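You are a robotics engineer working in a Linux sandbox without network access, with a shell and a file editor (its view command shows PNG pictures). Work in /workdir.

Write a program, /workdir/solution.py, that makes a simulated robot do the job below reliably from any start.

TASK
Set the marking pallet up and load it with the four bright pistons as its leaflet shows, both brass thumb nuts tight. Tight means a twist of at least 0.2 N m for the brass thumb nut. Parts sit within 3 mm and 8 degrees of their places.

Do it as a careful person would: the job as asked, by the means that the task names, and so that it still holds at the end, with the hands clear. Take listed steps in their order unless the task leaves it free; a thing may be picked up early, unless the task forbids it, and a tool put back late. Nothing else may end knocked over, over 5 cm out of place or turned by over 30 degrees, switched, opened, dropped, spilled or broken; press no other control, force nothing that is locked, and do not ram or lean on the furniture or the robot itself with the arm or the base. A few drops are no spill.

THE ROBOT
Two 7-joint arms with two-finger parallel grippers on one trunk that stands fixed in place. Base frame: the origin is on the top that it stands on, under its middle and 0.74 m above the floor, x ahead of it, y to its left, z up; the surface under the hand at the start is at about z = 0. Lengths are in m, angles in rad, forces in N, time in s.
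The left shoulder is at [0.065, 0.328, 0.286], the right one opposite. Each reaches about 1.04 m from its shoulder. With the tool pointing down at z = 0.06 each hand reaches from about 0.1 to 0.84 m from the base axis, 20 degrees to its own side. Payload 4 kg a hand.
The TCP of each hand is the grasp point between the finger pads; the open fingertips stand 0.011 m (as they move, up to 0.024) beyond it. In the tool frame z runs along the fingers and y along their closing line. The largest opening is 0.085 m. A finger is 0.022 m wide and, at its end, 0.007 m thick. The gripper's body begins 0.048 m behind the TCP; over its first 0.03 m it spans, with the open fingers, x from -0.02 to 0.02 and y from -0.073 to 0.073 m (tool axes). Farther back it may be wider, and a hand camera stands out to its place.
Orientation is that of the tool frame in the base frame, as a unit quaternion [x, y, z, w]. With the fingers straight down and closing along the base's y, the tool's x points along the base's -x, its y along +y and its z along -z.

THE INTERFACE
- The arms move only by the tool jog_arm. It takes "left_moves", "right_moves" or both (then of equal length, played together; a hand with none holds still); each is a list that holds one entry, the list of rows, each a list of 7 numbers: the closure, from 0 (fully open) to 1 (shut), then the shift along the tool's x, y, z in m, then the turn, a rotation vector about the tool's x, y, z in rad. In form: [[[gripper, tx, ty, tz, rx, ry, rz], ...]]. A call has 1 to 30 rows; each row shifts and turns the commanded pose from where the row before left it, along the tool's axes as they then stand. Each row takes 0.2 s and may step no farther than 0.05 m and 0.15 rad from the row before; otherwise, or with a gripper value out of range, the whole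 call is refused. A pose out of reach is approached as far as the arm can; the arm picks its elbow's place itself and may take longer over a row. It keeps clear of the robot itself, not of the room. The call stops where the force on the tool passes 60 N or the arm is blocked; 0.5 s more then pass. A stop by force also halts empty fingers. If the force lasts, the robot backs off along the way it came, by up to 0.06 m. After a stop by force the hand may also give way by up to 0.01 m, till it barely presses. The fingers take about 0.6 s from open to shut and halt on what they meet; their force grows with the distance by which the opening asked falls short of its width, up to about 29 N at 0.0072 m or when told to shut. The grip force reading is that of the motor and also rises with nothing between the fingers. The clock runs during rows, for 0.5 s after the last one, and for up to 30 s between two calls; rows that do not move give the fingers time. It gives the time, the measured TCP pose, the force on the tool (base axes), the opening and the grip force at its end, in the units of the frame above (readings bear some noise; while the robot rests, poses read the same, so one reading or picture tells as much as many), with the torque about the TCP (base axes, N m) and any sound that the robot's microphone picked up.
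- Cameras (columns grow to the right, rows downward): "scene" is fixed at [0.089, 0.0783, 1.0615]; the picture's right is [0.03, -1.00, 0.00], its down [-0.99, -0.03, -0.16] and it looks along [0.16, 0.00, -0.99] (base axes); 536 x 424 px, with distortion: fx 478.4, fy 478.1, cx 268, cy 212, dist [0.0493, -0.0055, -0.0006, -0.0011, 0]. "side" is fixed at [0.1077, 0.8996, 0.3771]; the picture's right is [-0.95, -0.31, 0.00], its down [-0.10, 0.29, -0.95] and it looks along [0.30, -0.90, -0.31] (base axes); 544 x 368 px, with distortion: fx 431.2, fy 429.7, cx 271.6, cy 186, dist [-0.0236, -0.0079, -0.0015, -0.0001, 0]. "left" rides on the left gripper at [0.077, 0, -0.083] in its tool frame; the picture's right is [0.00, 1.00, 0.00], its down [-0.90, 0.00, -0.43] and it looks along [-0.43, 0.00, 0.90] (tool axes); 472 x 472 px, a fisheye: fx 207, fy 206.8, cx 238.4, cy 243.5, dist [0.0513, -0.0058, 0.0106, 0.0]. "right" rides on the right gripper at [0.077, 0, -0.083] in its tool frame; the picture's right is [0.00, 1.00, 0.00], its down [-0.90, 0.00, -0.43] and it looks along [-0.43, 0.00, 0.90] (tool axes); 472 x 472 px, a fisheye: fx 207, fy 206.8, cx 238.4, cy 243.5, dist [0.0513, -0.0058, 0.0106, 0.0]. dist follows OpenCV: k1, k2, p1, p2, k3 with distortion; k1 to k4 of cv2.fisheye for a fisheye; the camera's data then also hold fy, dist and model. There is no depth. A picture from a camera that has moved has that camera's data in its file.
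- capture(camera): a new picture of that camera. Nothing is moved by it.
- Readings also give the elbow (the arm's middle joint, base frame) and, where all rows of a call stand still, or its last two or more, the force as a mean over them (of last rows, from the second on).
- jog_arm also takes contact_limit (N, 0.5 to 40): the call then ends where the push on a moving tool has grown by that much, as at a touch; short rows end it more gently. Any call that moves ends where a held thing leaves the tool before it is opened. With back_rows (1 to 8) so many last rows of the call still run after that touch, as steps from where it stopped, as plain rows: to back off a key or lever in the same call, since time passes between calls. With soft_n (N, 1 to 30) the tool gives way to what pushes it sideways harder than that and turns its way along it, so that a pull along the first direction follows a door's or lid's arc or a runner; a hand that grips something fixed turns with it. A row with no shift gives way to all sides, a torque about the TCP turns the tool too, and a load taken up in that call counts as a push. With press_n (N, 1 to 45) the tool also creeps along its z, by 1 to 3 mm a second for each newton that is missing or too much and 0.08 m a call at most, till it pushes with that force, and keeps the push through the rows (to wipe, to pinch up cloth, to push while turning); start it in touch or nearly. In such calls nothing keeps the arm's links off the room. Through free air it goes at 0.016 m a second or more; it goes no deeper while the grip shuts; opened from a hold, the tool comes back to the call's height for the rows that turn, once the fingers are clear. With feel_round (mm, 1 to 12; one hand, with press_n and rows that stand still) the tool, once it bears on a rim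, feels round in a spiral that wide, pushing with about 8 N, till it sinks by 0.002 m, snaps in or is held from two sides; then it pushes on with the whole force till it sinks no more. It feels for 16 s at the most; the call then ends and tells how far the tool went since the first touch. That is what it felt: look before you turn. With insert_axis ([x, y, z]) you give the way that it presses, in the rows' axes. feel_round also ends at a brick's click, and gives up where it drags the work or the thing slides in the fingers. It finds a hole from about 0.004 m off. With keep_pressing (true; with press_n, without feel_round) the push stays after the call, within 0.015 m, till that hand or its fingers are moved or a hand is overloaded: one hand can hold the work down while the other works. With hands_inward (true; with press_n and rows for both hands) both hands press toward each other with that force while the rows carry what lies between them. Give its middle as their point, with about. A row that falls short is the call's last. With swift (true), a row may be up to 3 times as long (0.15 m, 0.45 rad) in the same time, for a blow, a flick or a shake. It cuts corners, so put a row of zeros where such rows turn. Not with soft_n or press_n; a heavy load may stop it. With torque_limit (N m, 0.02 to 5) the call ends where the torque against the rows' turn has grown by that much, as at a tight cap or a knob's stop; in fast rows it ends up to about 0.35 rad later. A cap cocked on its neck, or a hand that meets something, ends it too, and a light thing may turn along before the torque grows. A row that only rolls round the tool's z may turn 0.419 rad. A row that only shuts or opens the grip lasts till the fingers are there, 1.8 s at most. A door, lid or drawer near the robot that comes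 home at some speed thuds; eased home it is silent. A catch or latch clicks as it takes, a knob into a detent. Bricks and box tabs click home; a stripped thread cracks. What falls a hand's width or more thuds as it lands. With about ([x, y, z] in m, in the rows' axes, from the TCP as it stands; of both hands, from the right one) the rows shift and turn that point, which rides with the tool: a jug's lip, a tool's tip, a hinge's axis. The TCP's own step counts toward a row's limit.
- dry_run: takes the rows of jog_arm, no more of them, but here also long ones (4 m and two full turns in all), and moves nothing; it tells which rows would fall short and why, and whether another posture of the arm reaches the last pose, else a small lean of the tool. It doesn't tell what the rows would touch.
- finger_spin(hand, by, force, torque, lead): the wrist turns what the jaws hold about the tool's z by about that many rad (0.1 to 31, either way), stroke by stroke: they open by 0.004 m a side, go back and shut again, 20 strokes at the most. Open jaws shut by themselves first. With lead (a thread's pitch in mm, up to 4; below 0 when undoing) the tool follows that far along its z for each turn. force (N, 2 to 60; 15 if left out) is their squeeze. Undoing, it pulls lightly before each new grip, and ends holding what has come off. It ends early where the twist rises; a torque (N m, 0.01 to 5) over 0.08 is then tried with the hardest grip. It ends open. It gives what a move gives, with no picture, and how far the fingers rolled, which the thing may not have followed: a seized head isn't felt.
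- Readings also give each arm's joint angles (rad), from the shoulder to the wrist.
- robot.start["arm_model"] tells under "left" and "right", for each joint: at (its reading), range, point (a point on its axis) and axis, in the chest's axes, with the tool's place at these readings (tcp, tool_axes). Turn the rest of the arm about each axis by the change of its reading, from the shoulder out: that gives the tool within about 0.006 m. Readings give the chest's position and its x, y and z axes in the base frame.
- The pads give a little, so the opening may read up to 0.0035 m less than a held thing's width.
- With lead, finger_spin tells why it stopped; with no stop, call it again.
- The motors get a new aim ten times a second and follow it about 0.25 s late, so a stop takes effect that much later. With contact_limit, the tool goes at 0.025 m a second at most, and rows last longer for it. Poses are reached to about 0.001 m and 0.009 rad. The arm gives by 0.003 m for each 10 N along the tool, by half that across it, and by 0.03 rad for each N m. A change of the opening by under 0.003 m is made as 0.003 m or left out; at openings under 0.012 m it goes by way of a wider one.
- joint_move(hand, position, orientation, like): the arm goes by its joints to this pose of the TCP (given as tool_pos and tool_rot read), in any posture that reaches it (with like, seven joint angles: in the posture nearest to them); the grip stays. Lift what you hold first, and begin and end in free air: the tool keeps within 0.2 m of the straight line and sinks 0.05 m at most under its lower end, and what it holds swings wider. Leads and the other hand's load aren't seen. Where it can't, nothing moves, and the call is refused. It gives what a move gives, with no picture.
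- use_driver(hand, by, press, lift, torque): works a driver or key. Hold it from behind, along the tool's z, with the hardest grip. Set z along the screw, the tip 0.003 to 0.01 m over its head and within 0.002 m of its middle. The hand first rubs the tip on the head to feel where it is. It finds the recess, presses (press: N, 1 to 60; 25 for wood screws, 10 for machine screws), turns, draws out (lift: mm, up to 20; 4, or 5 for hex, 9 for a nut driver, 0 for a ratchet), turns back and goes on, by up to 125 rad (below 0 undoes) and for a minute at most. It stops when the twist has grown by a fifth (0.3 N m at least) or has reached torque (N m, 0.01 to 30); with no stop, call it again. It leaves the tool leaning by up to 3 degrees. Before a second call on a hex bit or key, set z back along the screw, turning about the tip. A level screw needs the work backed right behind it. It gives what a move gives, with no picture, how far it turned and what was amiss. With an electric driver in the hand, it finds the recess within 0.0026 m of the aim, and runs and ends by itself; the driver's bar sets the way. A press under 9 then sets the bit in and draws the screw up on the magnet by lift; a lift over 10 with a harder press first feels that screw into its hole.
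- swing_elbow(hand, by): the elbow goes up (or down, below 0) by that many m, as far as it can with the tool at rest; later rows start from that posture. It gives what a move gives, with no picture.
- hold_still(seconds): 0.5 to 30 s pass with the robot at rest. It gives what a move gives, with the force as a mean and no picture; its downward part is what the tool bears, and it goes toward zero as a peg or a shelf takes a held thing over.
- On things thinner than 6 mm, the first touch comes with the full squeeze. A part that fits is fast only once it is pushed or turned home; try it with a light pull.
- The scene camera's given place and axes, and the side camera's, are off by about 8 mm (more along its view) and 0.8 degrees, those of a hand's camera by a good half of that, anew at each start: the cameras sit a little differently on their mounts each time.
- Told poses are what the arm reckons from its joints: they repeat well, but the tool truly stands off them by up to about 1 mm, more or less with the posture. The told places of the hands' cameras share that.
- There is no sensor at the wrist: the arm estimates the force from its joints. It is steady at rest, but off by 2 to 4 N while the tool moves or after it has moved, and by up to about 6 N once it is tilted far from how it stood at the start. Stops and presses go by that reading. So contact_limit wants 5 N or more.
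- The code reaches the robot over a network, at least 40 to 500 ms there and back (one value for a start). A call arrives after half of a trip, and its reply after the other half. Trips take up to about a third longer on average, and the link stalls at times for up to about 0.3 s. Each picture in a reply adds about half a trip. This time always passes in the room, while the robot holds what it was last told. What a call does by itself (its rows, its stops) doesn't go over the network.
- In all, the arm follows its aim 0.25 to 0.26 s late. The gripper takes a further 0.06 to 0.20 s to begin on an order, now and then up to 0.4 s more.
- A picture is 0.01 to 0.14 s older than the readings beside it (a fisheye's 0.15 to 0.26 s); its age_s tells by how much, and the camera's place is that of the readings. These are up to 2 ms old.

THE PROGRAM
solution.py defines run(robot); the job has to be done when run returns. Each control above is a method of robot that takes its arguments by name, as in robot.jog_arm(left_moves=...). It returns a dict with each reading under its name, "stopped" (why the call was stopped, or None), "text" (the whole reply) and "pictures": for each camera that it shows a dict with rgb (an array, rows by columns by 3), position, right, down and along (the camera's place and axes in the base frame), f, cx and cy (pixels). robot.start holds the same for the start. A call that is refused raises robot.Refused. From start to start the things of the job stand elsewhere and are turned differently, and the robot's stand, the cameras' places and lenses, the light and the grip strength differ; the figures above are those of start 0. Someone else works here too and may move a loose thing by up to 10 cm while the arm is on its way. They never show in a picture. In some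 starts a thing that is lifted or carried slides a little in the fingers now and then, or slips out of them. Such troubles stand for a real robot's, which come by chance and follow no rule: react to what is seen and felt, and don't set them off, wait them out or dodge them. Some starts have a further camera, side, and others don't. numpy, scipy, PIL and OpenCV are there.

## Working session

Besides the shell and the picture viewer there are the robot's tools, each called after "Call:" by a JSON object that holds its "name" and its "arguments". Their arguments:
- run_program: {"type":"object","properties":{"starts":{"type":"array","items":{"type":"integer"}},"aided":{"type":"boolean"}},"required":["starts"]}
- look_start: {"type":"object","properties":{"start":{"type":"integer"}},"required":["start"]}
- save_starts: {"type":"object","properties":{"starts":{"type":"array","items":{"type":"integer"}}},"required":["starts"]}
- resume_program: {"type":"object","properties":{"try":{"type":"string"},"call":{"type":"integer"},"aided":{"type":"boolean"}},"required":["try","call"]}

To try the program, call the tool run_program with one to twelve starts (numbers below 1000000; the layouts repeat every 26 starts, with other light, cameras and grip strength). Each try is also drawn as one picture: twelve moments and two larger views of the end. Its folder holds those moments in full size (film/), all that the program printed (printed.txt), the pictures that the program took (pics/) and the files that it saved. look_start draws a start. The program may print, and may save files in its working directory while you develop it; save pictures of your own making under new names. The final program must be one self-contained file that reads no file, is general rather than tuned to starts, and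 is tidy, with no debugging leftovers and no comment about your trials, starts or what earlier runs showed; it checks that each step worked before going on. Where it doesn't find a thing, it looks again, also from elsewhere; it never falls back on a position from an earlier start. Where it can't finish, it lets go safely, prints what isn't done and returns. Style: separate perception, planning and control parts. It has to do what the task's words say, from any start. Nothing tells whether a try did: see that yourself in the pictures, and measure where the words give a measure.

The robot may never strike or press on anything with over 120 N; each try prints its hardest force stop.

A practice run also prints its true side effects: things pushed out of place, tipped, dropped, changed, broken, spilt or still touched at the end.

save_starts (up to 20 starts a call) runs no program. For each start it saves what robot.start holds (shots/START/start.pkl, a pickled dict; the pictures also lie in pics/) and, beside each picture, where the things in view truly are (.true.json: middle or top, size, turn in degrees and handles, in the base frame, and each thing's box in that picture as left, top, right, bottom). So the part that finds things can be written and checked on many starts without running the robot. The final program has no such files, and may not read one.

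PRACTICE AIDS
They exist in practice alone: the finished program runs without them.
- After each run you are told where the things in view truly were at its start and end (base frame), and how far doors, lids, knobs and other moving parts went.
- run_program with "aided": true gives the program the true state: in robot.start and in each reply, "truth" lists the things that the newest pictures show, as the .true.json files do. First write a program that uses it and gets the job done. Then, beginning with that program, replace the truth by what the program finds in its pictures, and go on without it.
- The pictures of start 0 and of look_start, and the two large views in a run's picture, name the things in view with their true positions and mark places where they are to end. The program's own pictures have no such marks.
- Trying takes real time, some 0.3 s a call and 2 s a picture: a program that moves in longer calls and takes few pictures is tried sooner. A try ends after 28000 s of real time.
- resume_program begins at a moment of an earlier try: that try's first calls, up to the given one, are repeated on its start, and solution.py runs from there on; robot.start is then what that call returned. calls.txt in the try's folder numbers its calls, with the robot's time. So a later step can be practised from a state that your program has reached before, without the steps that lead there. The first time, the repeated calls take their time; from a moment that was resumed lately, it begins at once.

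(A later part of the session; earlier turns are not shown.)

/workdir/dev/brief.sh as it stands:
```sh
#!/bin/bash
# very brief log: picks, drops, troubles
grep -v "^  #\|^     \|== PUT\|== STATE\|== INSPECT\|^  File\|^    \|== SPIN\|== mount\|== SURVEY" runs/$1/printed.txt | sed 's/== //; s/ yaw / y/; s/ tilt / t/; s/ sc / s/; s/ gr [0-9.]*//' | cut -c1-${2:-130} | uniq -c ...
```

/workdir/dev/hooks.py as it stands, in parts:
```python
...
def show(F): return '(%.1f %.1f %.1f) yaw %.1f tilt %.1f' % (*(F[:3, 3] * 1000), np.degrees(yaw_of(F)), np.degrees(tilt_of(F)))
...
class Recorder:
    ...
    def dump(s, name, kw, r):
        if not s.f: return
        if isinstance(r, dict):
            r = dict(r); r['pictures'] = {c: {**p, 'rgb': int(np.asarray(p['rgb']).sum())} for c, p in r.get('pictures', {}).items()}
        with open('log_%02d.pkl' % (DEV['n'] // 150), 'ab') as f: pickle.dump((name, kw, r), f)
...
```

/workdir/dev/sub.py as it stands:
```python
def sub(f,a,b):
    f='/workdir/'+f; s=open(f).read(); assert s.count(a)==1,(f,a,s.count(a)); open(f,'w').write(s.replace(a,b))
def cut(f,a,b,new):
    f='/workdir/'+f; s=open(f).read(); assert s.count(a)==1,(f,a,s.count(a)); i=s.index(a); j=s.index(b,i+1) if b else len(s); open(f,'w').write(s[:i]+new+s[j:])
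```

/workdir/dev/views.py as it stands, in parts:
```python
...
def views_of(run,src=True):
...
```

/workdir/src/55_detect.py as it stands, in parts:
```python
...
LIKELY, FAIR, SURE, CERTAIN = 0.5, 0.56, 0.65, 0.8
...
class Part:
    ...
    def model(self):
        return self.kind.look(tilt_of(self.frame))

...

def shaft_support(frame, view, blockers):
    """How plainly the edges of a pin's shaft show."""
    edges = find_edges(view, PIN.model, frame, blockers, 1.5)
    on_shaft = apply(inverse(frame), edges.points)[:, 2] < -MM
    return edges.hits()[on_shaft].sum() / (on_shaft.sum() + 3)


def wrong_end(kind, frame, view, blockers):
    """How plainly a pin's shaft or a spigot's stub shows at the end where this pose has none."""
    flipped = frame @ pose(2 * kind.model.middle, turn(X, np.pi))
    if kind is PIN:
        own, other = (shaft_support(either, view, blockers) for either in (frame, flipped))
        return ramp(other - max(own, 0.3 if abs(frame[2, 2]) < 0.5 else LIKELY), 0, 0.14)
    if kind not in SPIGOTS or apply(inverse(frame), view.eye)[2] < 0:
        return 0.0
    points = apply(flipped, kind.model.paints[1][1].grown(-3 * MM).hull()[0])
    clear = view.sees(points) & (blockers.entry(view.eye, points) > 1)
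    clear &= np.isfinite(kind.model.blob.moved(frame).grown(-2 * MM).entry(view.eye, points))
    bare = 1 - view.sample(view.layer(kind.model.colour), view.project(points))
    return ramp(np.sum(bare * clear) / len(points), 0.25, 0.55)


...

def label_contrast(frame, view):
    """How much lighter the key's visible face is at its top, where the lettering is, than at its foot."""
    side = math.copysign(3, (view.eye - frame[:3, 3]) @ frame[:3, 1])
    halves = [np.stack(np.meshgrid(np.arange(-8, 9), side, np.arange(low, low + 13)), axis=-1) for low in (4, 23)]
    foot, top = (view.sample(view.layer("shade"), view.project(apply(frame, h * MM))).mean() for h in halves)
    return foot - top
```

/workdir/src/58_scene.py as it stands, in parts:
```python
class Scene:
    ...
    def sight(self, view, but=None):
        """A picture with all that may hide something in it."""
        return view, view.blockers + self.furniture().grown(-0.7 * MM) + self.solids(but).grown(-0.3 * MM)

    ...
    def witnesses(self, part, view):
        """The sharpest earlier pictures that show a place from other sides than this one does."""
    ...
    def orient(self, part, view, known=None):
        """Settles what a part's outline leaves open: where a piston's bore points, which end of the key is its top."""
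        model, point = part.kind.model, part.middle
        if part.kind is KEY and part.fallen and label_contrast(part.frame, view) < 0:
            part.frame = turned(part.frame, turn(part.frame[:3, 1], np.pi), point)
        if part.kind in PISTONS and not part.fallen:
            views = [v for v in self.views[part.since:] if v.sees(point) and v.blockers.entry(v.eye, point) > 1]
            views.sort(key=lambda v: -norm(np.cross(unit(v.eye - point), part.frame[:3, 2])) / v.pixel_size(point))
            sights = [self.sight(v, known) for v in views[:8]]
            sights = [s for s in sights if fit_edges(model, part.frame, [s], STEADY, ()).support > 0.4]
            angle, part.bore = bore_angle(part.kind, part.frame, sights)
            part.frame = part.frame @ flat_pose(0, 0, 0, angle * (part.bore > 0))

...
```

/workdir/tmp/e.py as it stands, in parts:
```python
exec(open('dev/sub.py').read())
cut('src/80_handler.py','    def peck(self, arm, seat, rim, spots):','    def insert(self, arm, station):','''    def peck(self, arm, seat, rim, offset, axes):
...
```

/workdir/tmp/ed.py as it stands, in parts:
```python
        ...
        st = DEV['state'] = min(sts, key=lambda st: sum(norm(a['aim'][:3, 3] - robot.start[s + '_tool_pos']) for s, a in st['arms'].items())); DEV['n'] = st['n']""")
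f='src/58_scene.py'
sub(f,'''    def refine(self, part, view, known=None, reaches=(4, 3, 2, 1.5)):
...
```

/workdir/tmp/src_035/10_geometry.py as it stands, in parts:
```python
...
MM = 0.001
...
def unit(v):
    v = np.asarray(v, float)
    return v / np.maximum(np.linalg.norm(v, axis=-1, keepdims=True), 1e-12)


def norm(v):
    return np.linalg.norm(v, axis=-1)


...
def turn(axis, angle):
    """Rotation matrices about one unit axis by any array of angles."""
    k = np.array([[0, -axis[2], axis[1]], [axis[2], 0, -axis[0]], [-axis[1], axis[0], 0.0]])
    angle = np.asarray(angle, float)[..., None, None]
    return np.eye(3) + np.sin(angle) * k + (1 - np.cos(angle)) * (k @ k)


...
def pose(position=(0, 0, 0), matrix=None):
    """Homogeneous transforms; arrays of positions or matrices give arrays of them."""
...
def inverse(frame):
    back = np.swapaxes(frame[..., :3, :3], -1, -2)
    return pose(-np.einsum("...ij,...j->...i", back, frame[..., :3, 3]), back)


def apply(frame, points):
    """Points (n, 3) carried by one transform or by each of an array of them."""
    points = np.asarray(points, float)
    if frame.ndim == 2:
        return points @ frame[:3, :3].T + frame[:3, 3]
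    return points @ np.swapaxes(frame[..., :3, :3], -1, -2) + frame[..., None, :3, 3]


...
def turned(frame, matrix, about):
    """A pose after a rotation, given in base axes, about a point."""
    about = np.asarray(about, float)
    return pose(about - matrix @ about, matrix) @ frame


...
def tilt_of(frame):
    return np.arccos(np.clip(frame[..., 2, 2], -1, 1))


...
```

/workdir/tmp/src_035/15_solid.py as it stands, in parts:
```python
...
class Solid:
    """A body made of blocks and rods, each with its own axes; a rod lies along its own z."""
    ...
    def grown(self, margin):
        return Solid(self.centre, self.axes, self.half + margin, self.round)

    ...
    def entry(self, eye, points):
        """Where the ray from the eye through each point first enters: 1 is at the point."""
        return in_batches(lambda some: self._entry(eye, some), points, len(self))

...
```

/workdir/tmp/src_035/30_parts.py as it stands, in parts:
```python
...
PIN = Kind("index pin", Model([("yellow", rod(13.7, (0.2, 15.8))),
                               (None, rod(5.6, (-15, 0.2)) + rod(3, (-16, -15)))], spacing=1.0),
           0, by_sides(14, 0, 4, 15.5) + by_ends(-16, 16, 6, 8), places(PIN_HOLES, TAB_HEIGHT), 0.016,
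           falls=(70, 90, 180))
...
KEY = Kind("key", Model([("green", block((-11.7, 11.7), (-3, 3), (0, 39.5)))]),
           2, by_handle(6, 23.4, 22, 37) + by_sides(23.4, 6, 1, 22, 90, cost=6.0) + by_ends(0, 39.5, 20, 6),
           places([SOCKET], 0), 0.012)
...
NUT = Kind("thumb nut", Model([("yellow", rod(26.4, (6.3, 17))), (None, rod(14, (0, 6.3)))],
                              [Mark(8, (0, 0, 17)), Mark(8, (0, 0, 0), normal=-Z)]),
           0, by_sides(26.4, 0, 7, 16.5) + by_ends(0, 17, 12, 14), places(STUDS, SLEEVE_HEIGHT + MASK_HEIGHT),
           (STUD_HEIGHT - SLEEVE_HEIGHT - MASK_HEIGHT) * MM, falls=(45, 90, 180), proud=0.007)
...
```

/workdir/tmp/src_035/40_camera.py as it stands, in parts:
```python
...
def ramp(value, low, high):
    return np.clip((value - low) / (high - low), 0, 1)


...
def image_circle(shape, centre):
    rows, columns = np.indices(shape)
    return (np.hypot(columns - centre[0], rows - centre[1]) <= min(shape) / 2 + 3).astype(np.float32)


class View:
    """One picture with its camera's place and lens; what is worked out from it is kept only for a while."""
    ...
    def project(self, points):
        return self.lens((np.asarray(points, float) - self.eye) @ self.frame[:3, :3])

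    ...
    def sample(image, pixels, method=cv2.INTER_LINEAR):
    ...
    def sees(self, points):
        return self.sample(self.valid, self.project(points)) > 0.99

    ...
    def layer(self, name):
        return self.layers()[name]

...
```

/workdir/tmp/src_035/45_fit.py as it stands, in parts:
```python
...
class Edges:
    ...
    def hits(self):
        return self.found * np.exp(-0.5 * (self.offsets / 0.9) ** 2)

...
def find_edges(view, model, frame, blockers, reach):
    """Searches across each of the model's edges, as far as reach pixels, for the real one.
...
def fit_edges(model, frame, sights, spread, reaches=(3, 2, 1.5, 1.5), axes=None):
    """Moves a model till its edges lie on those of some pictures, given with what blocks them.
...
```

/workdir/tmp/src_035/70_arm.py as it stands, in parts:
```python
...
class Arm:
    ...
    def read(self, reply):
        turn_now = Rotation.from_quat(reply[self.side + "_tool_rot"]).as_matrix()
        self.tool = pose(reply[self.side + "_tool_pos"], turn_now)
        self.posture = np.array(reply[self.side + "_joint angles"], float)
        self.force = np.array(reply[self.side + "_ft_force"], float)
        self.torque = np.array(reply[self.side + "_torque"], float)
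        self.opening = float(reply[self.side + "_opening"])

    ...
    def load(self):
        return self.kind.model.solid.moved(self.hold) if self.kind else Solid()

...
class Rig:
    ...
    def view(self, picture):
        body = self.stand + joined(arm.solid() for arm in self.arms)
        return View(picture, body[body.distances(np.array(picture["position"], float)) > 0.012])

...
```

```bash
cd /workdir && cat > tmp/keytest.py <<'EOF'
exec(open('/workdir/dev/views.py').read())
import re
def lettering(frame, view):
    side = math.copysign(3, (view.eye - frame[:3, 3]) @ frame[:3, 1])
    halves = [np.stack(np.meshgrid(np.arange(-8, 9), side, np.arange(low, low + 14)), axis=-1)[0] for low in (3, 22.5)]
    out=[]
    for h in halves:
        v=np.log(view.sample(view.layer("rgb")[...,0].copy(), view.project(apply(frame, h * MM)))+4)
        out.append(v)
    return out
for run in sys.argv[1:]:
    V=views_of(run); n=None
    for l in open('/workdir/runs/%s/printed.txt'%run):
        m=re.match(r'  #(\d+) capture',l)
        if m: n=int(m.group(1))
        m=re.match(r'     (focus|\+) key \(([-\d.]+) ([-\d.]+) ([-\d.]+)\) yaw ([-\d.]+) tilt ([-\d.]+) sc ([\d.]+) gr ([\d.]+)',l)
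        if m and n in V:
            x,y,z,yaw,tilt,sc,gr=map(float,m.groups()[1:])
            if sc<0.75 or (tilt>5 and abs(tilt-90)>3): continue
            best=None
            for s in (1,-1):
                F=pose(np.array([x,y,z])*MM, turn(Z,np.radians(yaw))@turn(X,s*np.radians(tilt)))
                f=fit_edges(KEY.model,F,[(V[n],V[n].blockers)],(1,1,1,2,2,2))
                if best is None or f.support>best.support: best=f
            if best.support<.6: continue
            F=best.frame; a,b=lettering(F,V[n])
            face=abs(unit(V[n].eye-apply(F,KEY.model.middle))@F[:3,1])
            r=lambda v:(v.std(), np.abs(np.diff(v,axis=0)).mean(), np.abs(v[2:]-v[:-2]).mean(), np.abs(v[:,2:]-v[:,:-2]).mean())
            print(run,n,'yaw %4.0f tilt %3.0f gr %.2f face %.2f'%(yaw,tilt,gr,face),'old %.3f'%label_contrast(F,V[n]),'foot',np.round(r(a),3),'top',np.round(r(b),3))
EOF
python3 tmp/keytest.py 036_start104 036_start107 036_start117 2>&1 | grep -v "^==" | cut -c1-170
```

```text
Traceback (most recent call last):
  File "/workdir/tmp/keytest.py", line 13, in <module>
    for l in open('/workdir/runs/%s/printed.txt'%run):
             ~~~~^^^^^^^^^^^^^^^^^^^^^^^^^^^^^^^^^^^^
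FileNotFoundError: [Errno 2] No such file or directory: '/workdir/runs/<function run at 0x7f1fee23fc40>/printed.txt'
```

```bash
cd /workdir && sed -i 's/for run in sys.argv/for RUN in sys.argv/; s/views_of(run)/views_of(RUN)/; s/%run)/%RUN)/; s/print(run,/print(RUN,/' tmp/keytest.py && python3 tmp/keytest.py 036_start104 036_start107 036_start117 2>&1 | grep -v "^==" | cut -c1-170
```

```text
036_start104 17 yaw   89 tilt   0 gr 1.92 face 0.52 old 1.199 foot [0.128 0.036 0.056 0.114] top [0.11  0.056 0.09  0.103]
036_start104 802 yaw   89 tilt   0 gr 0.96 face 0.02 old 0.330 foot [0.2   0.044 0.081 0.037] top [0.203 0.065 0.121 0.062]
036_start104 805 yaw   89 tilt   0 gr 0.67 face 0.02 old 0.494 foot [0.189 0.09  0.159 0.113] top [0.564 0.114 0.218 0.161]
036_start104 832 yaw  101 tilt  92 gr 0.97 face 0.80 old 0.207 foot [0.06  0.019 0.032 0.024] top [0.182 0.102 0.149 0.157]
036_start104 835 yaw   99 tilt  90 gr 0.68 face 0.57 old 0.298 foot [0.29  0.057 0.117 0.031] top [0.208 0.075 0.123 0.083]
036_start104 842 yaw  -96 tilt  90 gr 1.07 face 0.99 old 0.227 foot [0.036 0.022 0.034 0.035] top [0.306 0.164 0.255 0.312]
036_start104 845 yaw  -96 tilt  90 gr 0.91 face 0.93 old 0.300 foot [0.078 0.023 0.033 0.042] top [0.233 0.123 0.192 0.226]
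036_start104 848 yaw  -96 tilt  90 gr 0.61 face 0.85 old 0.362 foot [0.369 0.048 0.098 0.12 ] top [0.148 0.053 0.078 0.055]
036_start104 864 yaw  175 tilt  89 gr 0.97 face 0.41 old 0.173 foot [0.046 0.015 0.025 0.026] top [0.121 0.083 0.127 0.082]
036_start104 867 yaw   -6 tilt  90 gr 0.67 face 0.30 old 0.092 foot [0.12  0.097 0.141 0.075] top [0.05  0.027 0.039 0.028]
036_start104 872 yaw  174 tilt  90 gr 0.96 face 0.75 old 0.183 foot [0.038 0.029 0.041 0.036] top [0.235 0.131 0.211 0.203]
036_start104 876 yaw  174 tilt  90 gr 0.98 face 0.89 old 0.226 foot [0.037 0.022 0.031 0.032] top [0.305 0.159 0.255 0.294]
036_start104 879 yaw   -6 tilt  90 gr 0.67 face 0.96 old 0.042 foot [0.38  0.215 0.325 0.388] top [0.039 0.031 0.038 0.04 ]
036_start104 884 yaw  175 tilt  91 gr 0.97 face 0.73 old 0.204 foot [0.037 0.027 0.039 0.037] top [0.231 0.133 0.206 0.183]
036_start104 888 yaw  175 tilt  90 gr 0.97 face 0.72 old 0.147 foot [0.063 0.023 0.037 0.032] top [0.263 0.129 0.192 0.235]
036_start104 891 yaw   -6 tilt  90 gr 0.67 face 0.60 old 0.138 foot [0.223 0.14  0.212 0.212] top [0.096 0.023 0.04  0.018]
036_start104 896 yaw  174 tilt  90 gr 0.96 face 0.73 old 0.189 foot [0.039 0.025 0.04  0.033] top [0.227 0.123 0.195 0.18 ]
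036_start104 900 yaw  174 tilt  90 gr 0.98 face 0.89 old 0.221 foot [0.037 0.028 0.037 0.03 ] top [0.285 0.152 0.246 0.275]
036_start104 903 yaw   -6 tilt  90 gr 0.67 face 0.96 old 0.030 foot [0.375 0.212 0.319 0.384] top [0.034 0.028 0.035 0.033]
036_start104 908 yaw  178 tilt  91 gr 0.97 face 0.73 old 0.176 foot [0.035 0.029 0.037 0.035] top [0.231 0.132 0.203 0.186]
036_start104 912 yaw  176 tilt  90 gr 0.98 face 0.31 old 0.147 foot [0.065 0.017 0.028 0.042] top [0.105 0.08  0.126 0.064]
036_start104 915 yaw  174 tilt  90 gr 0.92 face 0.92 old 0.136 foot [0.036 0.022 0.031 0.03 ] top [0.352 0.199 0.298 0.337]
036_start104 918 yaw  174 tilt  90 gr 0.97 face 0.73 old 0.153 foot [0.044 0.014 0.022 0.031] top [0.267 0.141 0.214 0.224]
036_start104 921 yaw   -6 tilt  90 gr 0.67 face 0.58 old 0.115 foot [0.237 0.15  0.224 0.223] top [0.092 0.025 0.042 0.021]
036_start107 17 yaw   84 tilt   0 gr 2.00 face 0.51 old 1.176 foot [0.154 0.015 0.028 0.142] top [0.106 0.027 0.043 0.1  ]
036_start107 624 yaw   86 tilt   0 gr 0.95 face 0.01 old 0.071 foot [0.12  0.042 0.071 0.035] top [0.308 0.099 0.192 0.088]
036_start107 627 yaw   86 tilt   0 gr 0.65 face 0.01 old 0.034 foot [0.092 0.05  0.08  0.056] top [0.278 0.088 0.152 0.129]
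036_start107 635 yaw   88 tilt   0 gr 1.02 face 0.02 old 0.150 foot [0.063 0.03  0.047 0.019] top [0.08  0.031 0.046 0.022]
036_start107 666 yaw   87 tilt   0 gr 0.99 face 0.02 old 0.345 foot [0.053 0.017 0.03  0.027] top [0.23  0.051 0.099 0.097]
036_start107 675 yaw   86 tilt   0 gr 0.95 face 0.01 old 0.330 foot [0.159 0.038 0.075 0.03 ] top [0.116 0.03  0.055 0.028]
036_start107 678 yaw   89 tilt   0 gr 0.65 face 0.02 old 0.172 foot [0.084 0.034 0.056 0.041] top [0.038 0.026 0.033 0.033]
036_start117 17 yaw   85 tilt   0 gr 1.87 face 0.52 old 1.197 foot [0.157 0.016 0.028 0.15 ] top [0.101 0.026 0.043 0.091]
036_start117 562 yaw   90 tilt   0 gr 0.91 face 0.02 old 0.193 foot [0.095 0.039 0.059 0.022] top [0.133 0.056 0.092 0.036]
036_start117 565 yaw   91 tilt   0 gr 0.62 face 0.02 old 0.274 foot [0.109 0.059 0.091 0.059] top [0.49  0.115 0.2   0.14 ]
036_start117 573 yaw   97 tilt   0 gr 0.84 face 0.02 old 0.122 foot [0.137 0.065 0.102 0.011] top [0.134 0.066 0.1   0.013]
036_start117 576 yaw   96 tilt   0 gr 0.91 face 0.01 old 0.080 foot [0.042 0.018 0.029 0.011] top [0.049 0.015 0.024 0.013]
036_start117 579 yaw   96 tilt   0 gr 0.61 face 0.01 old 0.364 foot [0.157 0.065 0.105 0.066] top [0.267 0.05  0.091 0.077]
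```

```bash
cd /workdir && cat > tmp/nuttest.py <<'EOF'
exec(open('/workdir/dev/views.py').read())
import re
OUT=[]
for RUN in sys.argv[2:]:
    try: V=views_of(RUN)
    except Exception as e: print(RUN,e); continue
    n=None; seen=set()
    for l in open('/workdir/runs/%s/printed.txt'%RUN):
        m=re.match(r'  #(\d+) capture',l)
        if m: n=int(m.group(1))
        m=re.match(r'     (focus|\+|seated) thumb nut \(([-\d.]+) ([-\d.]+) ([-\d.]+)\) yaw ([-\d.]+) tilt ([-\d.]+) sc ([\d.]+) gr ([\d.]+)',l)
        if m and n in V and n not in seen:
            x,y,z,yaw,tilt,sc,gr=map(float,m.groups()[1:])
            if tilt>5 and tilt<170 or gr>1.3: continue
            seen.add(n)
            F=pose(np.array([x,y,z])*MM, turn(Z,np.radians(yaw))@turn(X,np.radians(tilt)))
            v=V[n]; OUT.append((RUN,n,m.group(1),F,sc,gr,dict(rgb=v.bytes,frame=v.frame,focal=v.focal,centre=v.centre,dist=v.dist,blockers=vars(v.blockers))))
pickle.dump(OUT,open(sys.argv[1],'wb')); print(len(OUT))
EOF
export OMP_NUM_THREADS=1 OPENBLAS_NUM_THREADS=1
(python3 tmp/nuttest.py tmp/nuts_a.pkl $(ls runs | grep "^03[56]") 2>&1 | tail -3) & (python3 tmp/nuttest.py tmp/nuts_b.pkl $(ls runs | grep "^03[014]") 2>&1 | tail -3); wait; grep -h "thumb nut.*tilt 1[78][0-9]" runs/0[23]*/printed.txt | cut -c1-120 | head
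```

```text
93
87
     focus thumb nut (550.0 510.3 17.0) yaw -15.3 tilt 180.0 sc 0.87 gr 0.96 S d [ 0.4 -0.2 17. ] r [180.   -1.1  -0. ]
     focus thumb nut (550.0 510.0 17.0) yaw -172.9 tilt 180.0 sc 0.94 gr 0.85 S d [-0.   0.2  0. ] r [ 0.  -0.   0.2]
     focus thumb nut (550.1 510.0 17.0) yaw -163.5 tilt 180.0 sc 0.92 gr 0.85 S d [0.1 0.  0. ] r [ 0.  -0.   0.6]
     focus thumb nut (550.0 510.2 17.0) yaw -172.9 tilt 180.0 sc 0.96 gr 0.85 S d [-0.1 -0.1  0. ] r [ 0.  -0.   0.4]
     focus thumb nut (550.1 510.0 17.0) yaw -176.4 tilt 180.0 sc 0.95 gr 0.85 S d [0.2 0.1 0. ] r [ 0.  -0.   0.4]
     focus thumb nut (550.1 510.0 17.0) yaw -179.4 tilt 180.0 sc 0.96 gr 0.85 S d [-0.  0. -0.] r [ 0.  -0.   0.5]
     focus thumb nut (550.1 510.1 17.0) yaw -178.7 tilt 180.0 sc 0.94 gr 0.85 S d [-0. -0.  0.] r [-0.  -0.   0.4]
     focus thumb nut (550.1 509.9 17.0) yaw -179.5 tilt 180.0 sc 0.93 gr 0.85 S d [0.1 0.2 0. ] r [-0.  -0.   0.5]
     focus thumb nut (550.0 510.0 17.0) yaw 178.6 tilt 180.0 sc 0.97 gr 0.85 S d [-0.1 -0.1  0. ] r [-0.  -0.   0.7]
     + thumb nut (390.1 -5.5 17.0) yaw -90.0 tilt 180.0 sc 0.86 gr 1.17 S
```

```bash
cd /workdir && export OMP_NUM_THREADS=1 OPENBLAS_NUM_THREADS=1; grep -l "thumb nut.*tilt 1[78][0-9]" runs/0[23]*/printed.txt; python3 tmp/nuttest.py tmp/nuts_c.pkl $(grep -l "thumb nut.*tilt 1[78][0-9]" runs/02*/printed.txt | cut -d/ -f2) 2>&1 | tail -3
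cat > tmp/nuteval.py <<'EOF'
exec(open('/workdir/dev/replay.py').read())
import glob
exec('\n'.join(open(f).read() for f in sorted(glob.glob('/workdir/src/*.py'))))
def mk(d):
    v=View.__new__(View); v.bytes=d['rgb']; v.frame=v.told=d['frame']; v.focal=d['focal']; v.centre=d['centre']; v.dist=d['dist']; v.fisheye=True
    v.valid=image_circle(v.bytes.shape[:2],tuple(v.centre)); v.blockers=Solid(**d['blockers']); return v
D=sum((pickle.load(open('/workdir/tmp/nuts_%s.pkl'%c,'rb')) for c in 'abc'),[])
def hub(frame, view, blockers):
    edges = find_edges(view, NUT.model, frame, blockers, 1.5)
    local = apply(inverse(frame), edges.points)
    on = (norm(local[:, :2]) < 7.5*MM) & (norm(local[:, :2]) > 6*MM) & (local[:,2] < 5*MM)
    return edges.hits()[on].sum() / (on.sum() + 3), on.sum()
for RUN,n,what,F,sc,gr,d in D:
    v=mk(d); 
    if F[2,2]<0: up=F@pose(2*NUT.model.middle,turn(X,np.pi)); down=F
    else: up=F; down=F@pose(2*NUT.model.middle,turn(X,np.pi))
    S=[(v,v.blockers)]
    fu=fit_edges(NUT.model,up,S,(2,2,.6,.5,.5,1),(3,2,1.5)); fd=fit_edges(NUT.model,down,S,(2,2,.6,.5,.5,1),(3,2,1.5))
    d2=fu.frame@pose(2*NUT.model.middle,turn(X,np.pi))
    print(RUN,n,what,'z %.0f tilt %.0f sc %.2f gr %.2f'%(F[2,3]*1e3,np.degrees(tilt_of(F)),sc,gr),'up %.2f down %.2f'%(fu.support,fd.support),'hub %.2f %d'%hub(d2,v,v.blockers),'hubfit %.2f %d'%hub(fd.frame,v,v.blockers))
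EOF
python3 tmp/nuteval.py 2>&1 | grep -v "^==" > tmp/nuteval.txt; grep "036_start104\|tilt 180" tmp/nuteval.txt | cut -c1-120 | head -50; echo; grep -v "036_start104\|tilt 180" tmp/nuteval.txt | sort -k17,17nr | head -12;  grep -v "036_start104\|tilt 180" tmp/nuteval.txt | sort -k20,20nr | head -12
```

```text
runs/025_start1/printed.txt
runs/035_start90/printed.txt
20
035_start90 1926 + z 17 tilt 180 sc 0.86 gr 1.17 up 0.84 down 0.87 hub 0.68 35 hubfit 0.68 35
035_start90 1929 focus z 17 tilt 180 sc 0.86 gr 0.93 up 0.76 down 0.77 hub 0.45 35 hubfit 0.51 35
035_start90 1932 focus z 17 tilt 180 sc 0.81 gr 0.64 up 0.72 down 0.75 hub 0.64 33 hubfit 0.68 33
036_start104 1056 focus z 20 tilt 0 sc 0.80 gr 0.91 up 0.78 down 0.62 hub 0.20 34 hubfit 0.21 34
036_start104 1059 focus z 20 tilt 0 sc 0.91 gr 0.62 up 0.81 down 0.64 hub 0.28 35 hubfit 0.28 35
036_start104 1067 focus z 20 tilt 0 sc 0.92 gr 0.92 up 0.79 down 0.61 hub 0.22 34 hubfit 0.20 34
036_start104 1070 focus z 20 tilt 0 sc 0.95 gr 0.62 up 0.81 down 0.65 hub 0.34 35 hubfit 0.32 35
036_start104 1078 + z 20 tilt 0 sc 0.78 gr 0.95 up 0.73 down 0.78 hub 0.70 32 hubfit 0.73 32
036_start104 1081 focus z 20 tilt 0 sc 0.75 gr 0.91 up 0.78 down 0.83 hub 0.63 34 hubfit 0.67 34
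036_start104 1084 focus z 20 tilt 0 sc 0.63 gr 0.62 up 0.41 down 0.38 hub 0.37 35 hubfit 0.38 35
036_start104 1097 seated z 80 tilt 0 sc 0.50 gr 0.90 up 0.51 down 0.48 hub 0.40 34 hubfit 0.46 34
036_start104 1126 seated z 73 tilt 0 sc 0.57 gr 0.88 up 0.79 down 0.78 hub 0.51 34 hubfit 0.54 34
036_start104 1155 seated z 73 tilt 0 sc 0.50 gr 0.87 up 0.54 down 0.47 hub 0.64 34 hubfit 0.58 34
036_start104 1184 seated z 74 tilt 0 sc 0.50 gr 0.88 up 0.50 down 0.44 hub 0.54 34 hubfit 0.52 34
036_start104 1213 seated z 73 tilt 0 sc 0.77 gr 0.88 up 0.77 down 0.76 hub 0.65 34 hubfit 0.67 34
036_start104 1242 seated z 73 tilt 0 sc 0.77 gr 0.88 up 0.79 down 0.80 hub 0.69 34 hubfit 0.72 34
036_start104 1271 seated z 73 tilt 0 sc 0.68 gr 0.88 up 0.79 down 0.80 hub 0.62 34 hubfit 0.62 34
036_start104 1300 seated z 73 tilt 0 sc 0.75 gr 0.87 up 0.73 down 0.77 hub 0.67 34 hubfit 0.68 34
036_start104 1329 seated z 73 tilt 0 sc 0.74 gr 0.88 up 0.74 down 0.76 hub 0.71 34 hubfit 0.71 34
036_start104 1358 seated z 73 tilt 0 sc 0.70 gr 0.88 up 0.78 down 0.81 hub 0.69 34 hubfit 0.72 34
036_start104 1386 seated z 73 tilt 0 sc 0.72 gr 0.88 up 0.75 down 0.76 hub 0.73 34 hubfit 0.73 34
036_start104 1415 seated z 73 tilt 0 sc 0.57 gr 0.88 up 0.76 down 0.76 hub 0.51 34 hubfit 0.53 34
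036_start104 1444 seated z 73 tilt 0 sc 0.79 gr 0.88 up 0.79 down 0.78 hub 0.69 34 hubfit 0.70 34
036_start104 1473 seated z 73 tilt 0 sc 0.77 gr 0.88 up 0.76 down 0.76 hub 0.60 34 hubfit 0.62 34
036_start104 1502 seated z 73 tilt 0 sc 0.77 gr 0.89 up 0.77 down 0.79 hub 0.70 34 hubfit 0.73 34
025_start1 805 focus z 17 tilt 180 sc 0.87 gr 0.96 up 0.81 down 0.84 hub 0.71 34 hubfit 0.68 34
025_start1 808 focus z 17 tilt 180 sc 0.94 gr 0.85 up 0.85 down 0.87 hub 0.76 29 hubfit 0.76 29
025_start1 817 focus z 17 tilt 180 sc 0.92 gr 0.85 up 0.86 down 0.86 hub 0.70 29 hubfit 0.71 29
025_start1 826 focus z 17 tilt 180 sc 0.96 gr 0.85 up 0.86 down 0.87 hub 0.73 29 hubfit 0.74 29
025_start1 835 focus z 17 tilt 180 sc 0.95 gr 0.85 up 0.86 down 0.88 hub 0.77 29 hubfit 0.78 29
025_start1 844 focus z 17 tilt 180 sc 0.96 gr 0.85 up 0.88 down 0.89 hub 0.81 29 hubfit 0.81 29
025_start1 853 focus z 17 tilt 180 sc 0.94 gr 0.85 up 0.87 down 0.87 hub 0.72 29 hubfit 0.74 29
025_start1 862 focus z 17 tilt 180 sc 0.93 gr 0.85 up 0.86 down 0.86 hub 0.68 29 hubfit 0.67 29
025_start1 871 focus z 17 tilt 180 sc 0.97 gr 0.85 up 0.87 down 0.87 hub 0.77 29 hubfit 0.76 29

025_start1 802 + z -0 tilt 0 sc 0.86 gr 1.04 up 0.88 down 0.88 hub 0.84 30 hubfit 0.83 30
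025_start1 794 focus z -6 tilt 1 sc 0.83 gr 0.93 up 0.77 down 0.77 hub 0.68 34 hubfit 0.71 34
025_start1 797 focus z -5 tilt 2 sc 0.79 gr 0.63 up 0.71 down 0.73 hub 0.50 35 hubfit 0.53 35
030_start63 453 focus z 20 tilt 0 sc 0.92 gr 0.58 up 0.78 down 0.62 hub 0.37 35 hubfit 0.38 35
030_start62 473 focus z 20 tilt 0 sc 0.89 gr 0.62 up 0.83 down 0.64 hub 0.36 35 hubfit 0.36 35
035_start90 1846 focus z 20 tilt 0 sc 0.88 gr 0.61 up 0.68 down 0.53 hub 0.32 35 hubfit 0.31 35
030_start67 473 focus z 20 tilt 0 sc 0.91 gr 0.63 up 0.83 down 0.64 hub 0.31 35 hubfit 0.31 35
034_start76 422 focus z 20 tilt 0 sc 0.99 gr 0.65 up 0.85 down 0.67 hub 0.31 35 hubfit 0.30 35
034_start75 421 focus z 20 tilt 0 sc 0.95 gr 0.65 up 0.77 down 0.60 hub 0.30 35 hubfit 0.28 35
035_start90 1955 focus z 20 tilt 0 sc 0.91 gr 0.61 up 0.89 down 0.69 hub 0.30 35 hubfit 0.30 35
036_start107 813 + z 20 tilt 0 sc 0.91 gr 0.68 up 0.89 down 0.68 hub 0.30 35 hubfit 0.31 35
025_start1 20 + z 20 tilt 0 sc 0.88 gr 1.28 up 0.83 down 0.71 hub 0.29 33 hubfit 0.27 33
025_start1 802 + z -0 tilt 0 sc 0.86 gr 1.04 up 0.88 down 0.88 hub 0.84 30 hubfit 0.83 30
025_start1 794 focus z -6 tilt 1 sc 0.83 gr 0.93 up 0.77 down 0.77 hub 0.68 34 hubfit 0.71 34
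025_start1 797 focus z -5 tilt 2 sc 0.79 gr 0.63 up 0.71 down 0.73 hub 0.50 35 hubfit 0.53 35
030_start63 453 focus z 20 tilt 0 sc 0.92 gr 0.58 up 0.78 down 0.62 hub 0.37 35 hubfit 0.38 35
030_start62 473 focus z 20 tilt 0 sc 0.89 gr 0.62 up 0.83 down 0.64 hub 0.36 35 hubfit 0.36 35
034_start75 457 focus z 20 tilt 0 sc 0.94 gr 0.65 up 0.82 down 0.63 hub 0.28 35 hubfit 0.32 35
030_start67 473 focus z 20 tilt 0 sc 0.91 gr 0.63 up 0.83 down 0.64 hub 0.31 35 hubfit 0.31 35
035_start90 1846 focus z 20 tilt 0 sc 0.88 gr 0.61 up 0.68 down 0.53 hub 0.32 35 hubfit 0.31 35
036_start107 813 + z 20 tilt 0 sc 0.91 gr 0.68 up 0.89 down 0.68 hub 0.30 35 hubfit 0.31 35
034_start76 422 focus z 20 tilt 0 sc 0.99 gr 0.65 up 0.85 down 0.67 hub 0.31 35 hubfit 0.30 35
035_start90 1832 focus z 20 tilt 0 sc 0.97 gr 0.61 up 0.81 down 0.62 hub 0.29 35 hubfit 0.30 35
035_start90 1955 focus z 20 tilt 0 sc 0.91 gr 0.61 up 0.89 down 0.69 hub 0.30 35 hubfit 0.30 35
```

```bash
cd /workdir && cp -r src tmp/src_036 && python3 - <<'EOF'
exec(open('dev/sub.py').read())
f='src/55_detect.py'
cut(f,'def shaft_support','def wrong_end','''def stem_support(kind, frame, view, blockers):
    """How plainly the edges of a pin's shaft or of a nut's hub show."""
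    edges = find_edges(view, kind.model, frame, blockers, 1.5)
    local = apply(inverse(frame), edges.points)
    on_stem = local[:, 2] < -MM if kind is PIN else (local[:, 2] < 5 * MM) & (norm(local[:, :2]) > 6 * MM)
    return edges.hits()[on_stem].sum() / (on_stem.sum() + 3)


''')
sub(f,'''"""How plainly a pin's shaft or a spigot's stub shows at the end where this pose has none."""''','''"""How plainly a pin's shaft, a nut's hub or a spigot's stub shows at the end where this pose has none."""''')
sub(f,'''    if kind is PIN:
        own, other = (shaft_support(either, view, blockers) for either in (frame, flipped))
        return ramp(other - max(own, 0.3 if abs(frame[2, 2]) < 0.5 else LIKELY), 0, 0.14)
''','''    if kind in (PIN, NUT):
        own, other = (stem_support(kind, either, view, blockers) for either in (frame, flipped))
        by_chance = 0.4 if kind is NUT else 0.3 if abs(frame[2, 2]) < 0.5 else LIKELY
        return ramp(other - max(own, by_chance), 0, 0.14)
''')
s=open(f).read(); i=s.index('def label_contrast')
s=s[:i]+'''def lettering(frame, view, blockers):
    """How much more mottled the key's visible face is at its top, where the lettering is, than at its foot."""
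    side = math.copysign(3, (view.eye - frame[:3, 3]) @ frame[:3, 1])
    heights = np.arange(14) + np.array([[3], [22.5]])
    points = apply(frame, np.stack(np.broadcast_arrays(np.arange(-8, 9), side, heights[..., None]), axis=-1) * MM)
    clear = view.sees(points) & (blockers.grown(MM).entry(view.eye, points) > 1)
    pale = np.log(view.sample(view.layer("rgb"), view.project(points))[..., 0] + 4)
    steps, known = np.abs(np.diff(pale)), clear[..., 1:] & clear[..., :-1]
    foot, top = np.sum(steps * known, axis=(1, 2)) / (np.sum(known, axis=(1, 2)) + 1)
    return (top - foot) * known.mean(axis=(1, 2)).min()
'''
open(f,'w').write(s)
sub('src/58_scene.py','''        if part.kind is KEY and part.fallen and label_contrast(part.frame, view) < 0:
            part.frame = turned(part.frame, turn(part.frame[:3, 1], np.pi), point)
''','''        if part.kind is KEY and part.fallen:
            if sum(lettering(part.frame, *self.sight(v, known)) for v in [view] + self.witnesses(part, view)) < 0:
                part.frame = turned(part.frame, turn(part.frame[:3, 1], np.pi), point)
''')
EOF
cat dev/sub.py; sed -i "s/'old %.3f'%label_contrast(F,V\[n\])/'new %.3f'%lettering(F,V[n],V[n].blockers)/; s/def lettering/def lettering0/; s/a,b=lettering(/a,b=lettering0(/" tmp/keytest.py; python3 tmp/keytest.py 036_start104 2>&1 | grep -v "^==" | cut -c1-75
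```

```text
def sub(f,a,b):
    f='/workdir/'+f; s=open(f).read(); assert s.count(a)==1,(f,a,s.count(a)); open(f,'w').write(s.replace(a,b))
def cut(f,a,b,new):
    f='/workdir/'+f; s=open(f).read(); assert s.count(a)==1,(f,a,s.count(a)); i=s.index(a); j=s.index(b,i+1) if b else len(s); open(f,'w').write(s[:i]+new+s[j:])
036_start104 17 yaw   89 tilt   0 gr 1.92 face 0.52 new 0.020 foot [0.128 0
036_start104 802 yaw   89 tilt   0 gr 0.96 face 0.02 new 0.022 foot [0.2   
036_start104 805 yaw   89 tilt   0 gr 0.67 face 0.02 new 0.025 foot [0.189 
036_start104 832 yaw  101 tilt  92 gr 0.97 face 0.80 new 0.083 foot [0.06  
036_start104 835 yaw   99 tilt  90 gr 0.68 face 0.57 new 0.017 foot [0.29  
036_start104 842 yaw  -96 tilt  90 gr 1.07 face 0.99 new 0.141 foot [0.036 
036_start104 845 yaw  -96 tilt  90 gr 0.91 face 0.93 new 0.100 foot [0.078 
036_start104 848 yaw  -96 tilt  90 gr 0.61 face 0.85 new 0.004 foot [0.369 
036_start104 864 yaw  175 tilt  89 gr 0.97 face 0.41 new 0.068 foot [0.046 
036_start104 867 yaw   -6 tilt  90 gr 0.67 face 0.30 new -0.070 foot [0.12 
036_start104 872 yaw  174 tilt  90 gr 0.96 face 0.75 new 0.102 foot [0.038 
036_start104 876 yaw  174 tilt  90 gr 0.98 face 0.89 new 0.137 foot [0.037 
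036_start104 879 yaw   -6 tilt  90 gr 0.67 face 0.96 new -0.183 foot [0.38 
036_start104 884 yaw  175 tilt  91 gr 0.97 face 0.73 new 0.106 foot [0.037 
036_start104 888 yaw  175 tilt  90 gr 0.97 face 0.72 new 0.105 foot [0.063 
036_start104 891 yaw   -6 tilt  90 gr 0.67 face 0.60 new -0.116 foot [0.223
036_start104 896 yaw  174 tilt  90 gr 0.96 face 0.73 new 0.097 foot [0.039 
036_start104 900 yaw  174 tilt  90 gr 0.98 face 0.89 new 0.123 foot [0.037 
036_start104 903 yaw   -6 tilt  90 gr 0.67 face 0.96 new -0.183 foot [0.375
036_start104 908 yaw  178 tilt  91 gr 0.97 face 0.73 new 0.103 foot [0.035 
036_start104 912 yaw  176 tilt  90 gr 0.98 face 0.31 new 0.063 foot [0.065 
036_start104 915 yaw  174 tilt  90 gr 0.92 face 0.92 new 0.176 foot [0.036 
036_start104 918 yaw  174 tilt  90 gr 0.97 face 0.73 new 0.127 foot [0.044 
036_start104 921 yaw   -6 tilt  90 gr 0.67 face 0.58 new -0.124 foot [0.237
```

```bash
cd /workdir && bash dev/brief.sh 036_start105 150 | head -60; grep -n "stopped" runs/036_start105/printed.txt | grep -v "TOUCH\|left the tool" | cut -c1-260 | head -30
```

```text
PICK blue spigot (339.3 449.3 20.0) y-0.8 t0.0 s1.01 S left cost 0.7 pitch 0 grip 0 goal 1.7s
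DROP blue spigot (346.7 430.4 114.7) y4.7 t3.9
the blue spigot slipped out of the fingers
PICK blue spigot (350.7 420.9 31.8) y3.5 t17.7 s0.95 L left cost 1.6 pitch 8 grip 0 goal 0.7s
PICK blue spigot (183.8 595.9 9.8) y-69.3 t0.7 s0.91 L left cost 1.1 pitch 0 grip 0 goal 0.4s
DROP blue spigot (190.3 586.6 107.1) y-72.2 t2.6
the blue spigot slipped out of the fingers
found no blue spigot
PICK blue spigot (-43.7 -448.7 24.2) y134.5 t66.0 s0.62 L right cost 6.4 pitch 0 grip 0 goal 21.4s
the blue spigot is not where it was seen
      5 found no blue spigot
PICK blue spigot (-72.7 -408.8 20.5) y157.6 t51.6 s0.57 L right cost 10.8 pitch 8 grip 0 goal 31.7s
the blue spigot is not where it was seen
      2 found no blue spigot
PICK blue spigot (-68.6 -431.0 22.8) y161.9 t89.9 s0.69 L right cost 6.5 pitch 30 grip 0 goal 1.2s
the blue spigot is not where it was seen
      4 found no blue spigot
GIVE UP blue spigot
Not done: 2 x red spigot, 4 x index pin, 2 x wide piston, 2 x narrow piston, 1 x key, 2 x spacer sleeve, 1 x mask plate, 2 x thumb nut
real 1561 s cpu 254 s calls 1814
1079:  #969 r joint  [ 400.9 -746.1  113.2] e F[-0.4  2.6  0.3] op 84.7 t 1946 stops so far: 1 | stopped (right hand): the arm was blocked (hand on something outside); the commanded pose is now the measured one
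1081:  #971 r joint  [ 411.  -749.1  135.5] e F[-0.7  1.3  2.5] op 85.1 t 1949 stops so far: 2 | stopped (right hand): the arm was blocked (hand on something outside); the commanded pose is now the measured one
1083:  #973 r joint  [ 440.3 -790.5  138.4] e F[-1.7  3.9  4.9] op 85.5 t 1953 stops so far: 3 | stopped (right hand): the arm was blocked (hand on something outside); the commanded pose is now the measured one
1110:  #1000 r joint  [ 295.7 -382.   111.2] e F[-1.1 -1.7 -2.4] op 85.1 t 2027 stops so far: 4, the hardest at 67 N | stopped (right hand): the force on the tool passed its limit at 67 N (the readings are from after the stop); the commanded pose is now the me
1288:  #1170 r joint  [ 297.4 -734.3   99.3] e F[-0.5  1.9  0.6] op 84.7 t 2275 stops so far: 5, the hardest at 67 N | stopped (right hand): the arm was blocked (hand on something outside); the commanded pose is now the measured one
1290:  #1172 r joint  [ 342.  -735.3  111.9] e F[-1.6  1.7 -0.6] op 84.7 t 2279 stops so far: 6, the hardest at 67 N | stopped (right hand): the arm was blocked (hand on something outside); the commanded pose is now the measured one
1294:  #1176 r joint  [ 361.8 -736.4  123.6] e F[-1.6  3.3  2.1] op 84.7 t 2285 stops so far: 7, the hardest at 67 N | stopped (right hand): the arm was blocked (hand on something outside); the commanded pose is now the measured one
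1296:  #1178 r joint  [ 377.1 -746.2  144.3] e F[0.7 4.8 1.3] op 85.5 t 2289 stops so far: 8, the hardest at 67 N | stopped (right hand): the arm was blocked (hand on something outside); the commanded pose is now the measured one
1298:  #1180 r joint  [ 417.2 -801.9  139.7] e F[-2.3  4.8  3.1] op 85.5 t 2293 stops so far: 9, the hardest at 67 N | stopped (right hand): the arm was blocked (hand on something outside); the commanded pose is now the measured one
1403:  #1274 r joint  [ 291.4 -740.   102.5] e F[ 1.3  2.  -0.5] op 84.7 t 2525 stops so far: 10, the hardest at 67 N | stopped (right hand): the arm was blocked; the commanded pose is now the measured one
1405:  #1276 r joint  [ 342.3 -734.9  112.5] e F[-0.6  2.4  1.1] op 84.7 t 2529 stops so far: 11, the hardest at 67 N | stopped (right hand): the arm was blocked (hand on something outside); the commanded pose is now the measured one
1409:  #1280 r joint  [ 361.8 -737.3  126.4] e F[-0.4  3.7  2.7] op 85.1 t 2536 stops so far: 12, the hardest at 67 N | stopped (right hand): the arm was blocked (hand on something outside); the commanded pose is now the measured one
1411:  #1282 r joint  [ 412.1 -801.2  138.3] e F[-0.8  2.8  4. ] op 85.5 t 2539 stops so far: 13, the hardest at 67 N | stopped (right hand): the arm was blocked (hand on something outside); the commanded pose is now the measured one
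```

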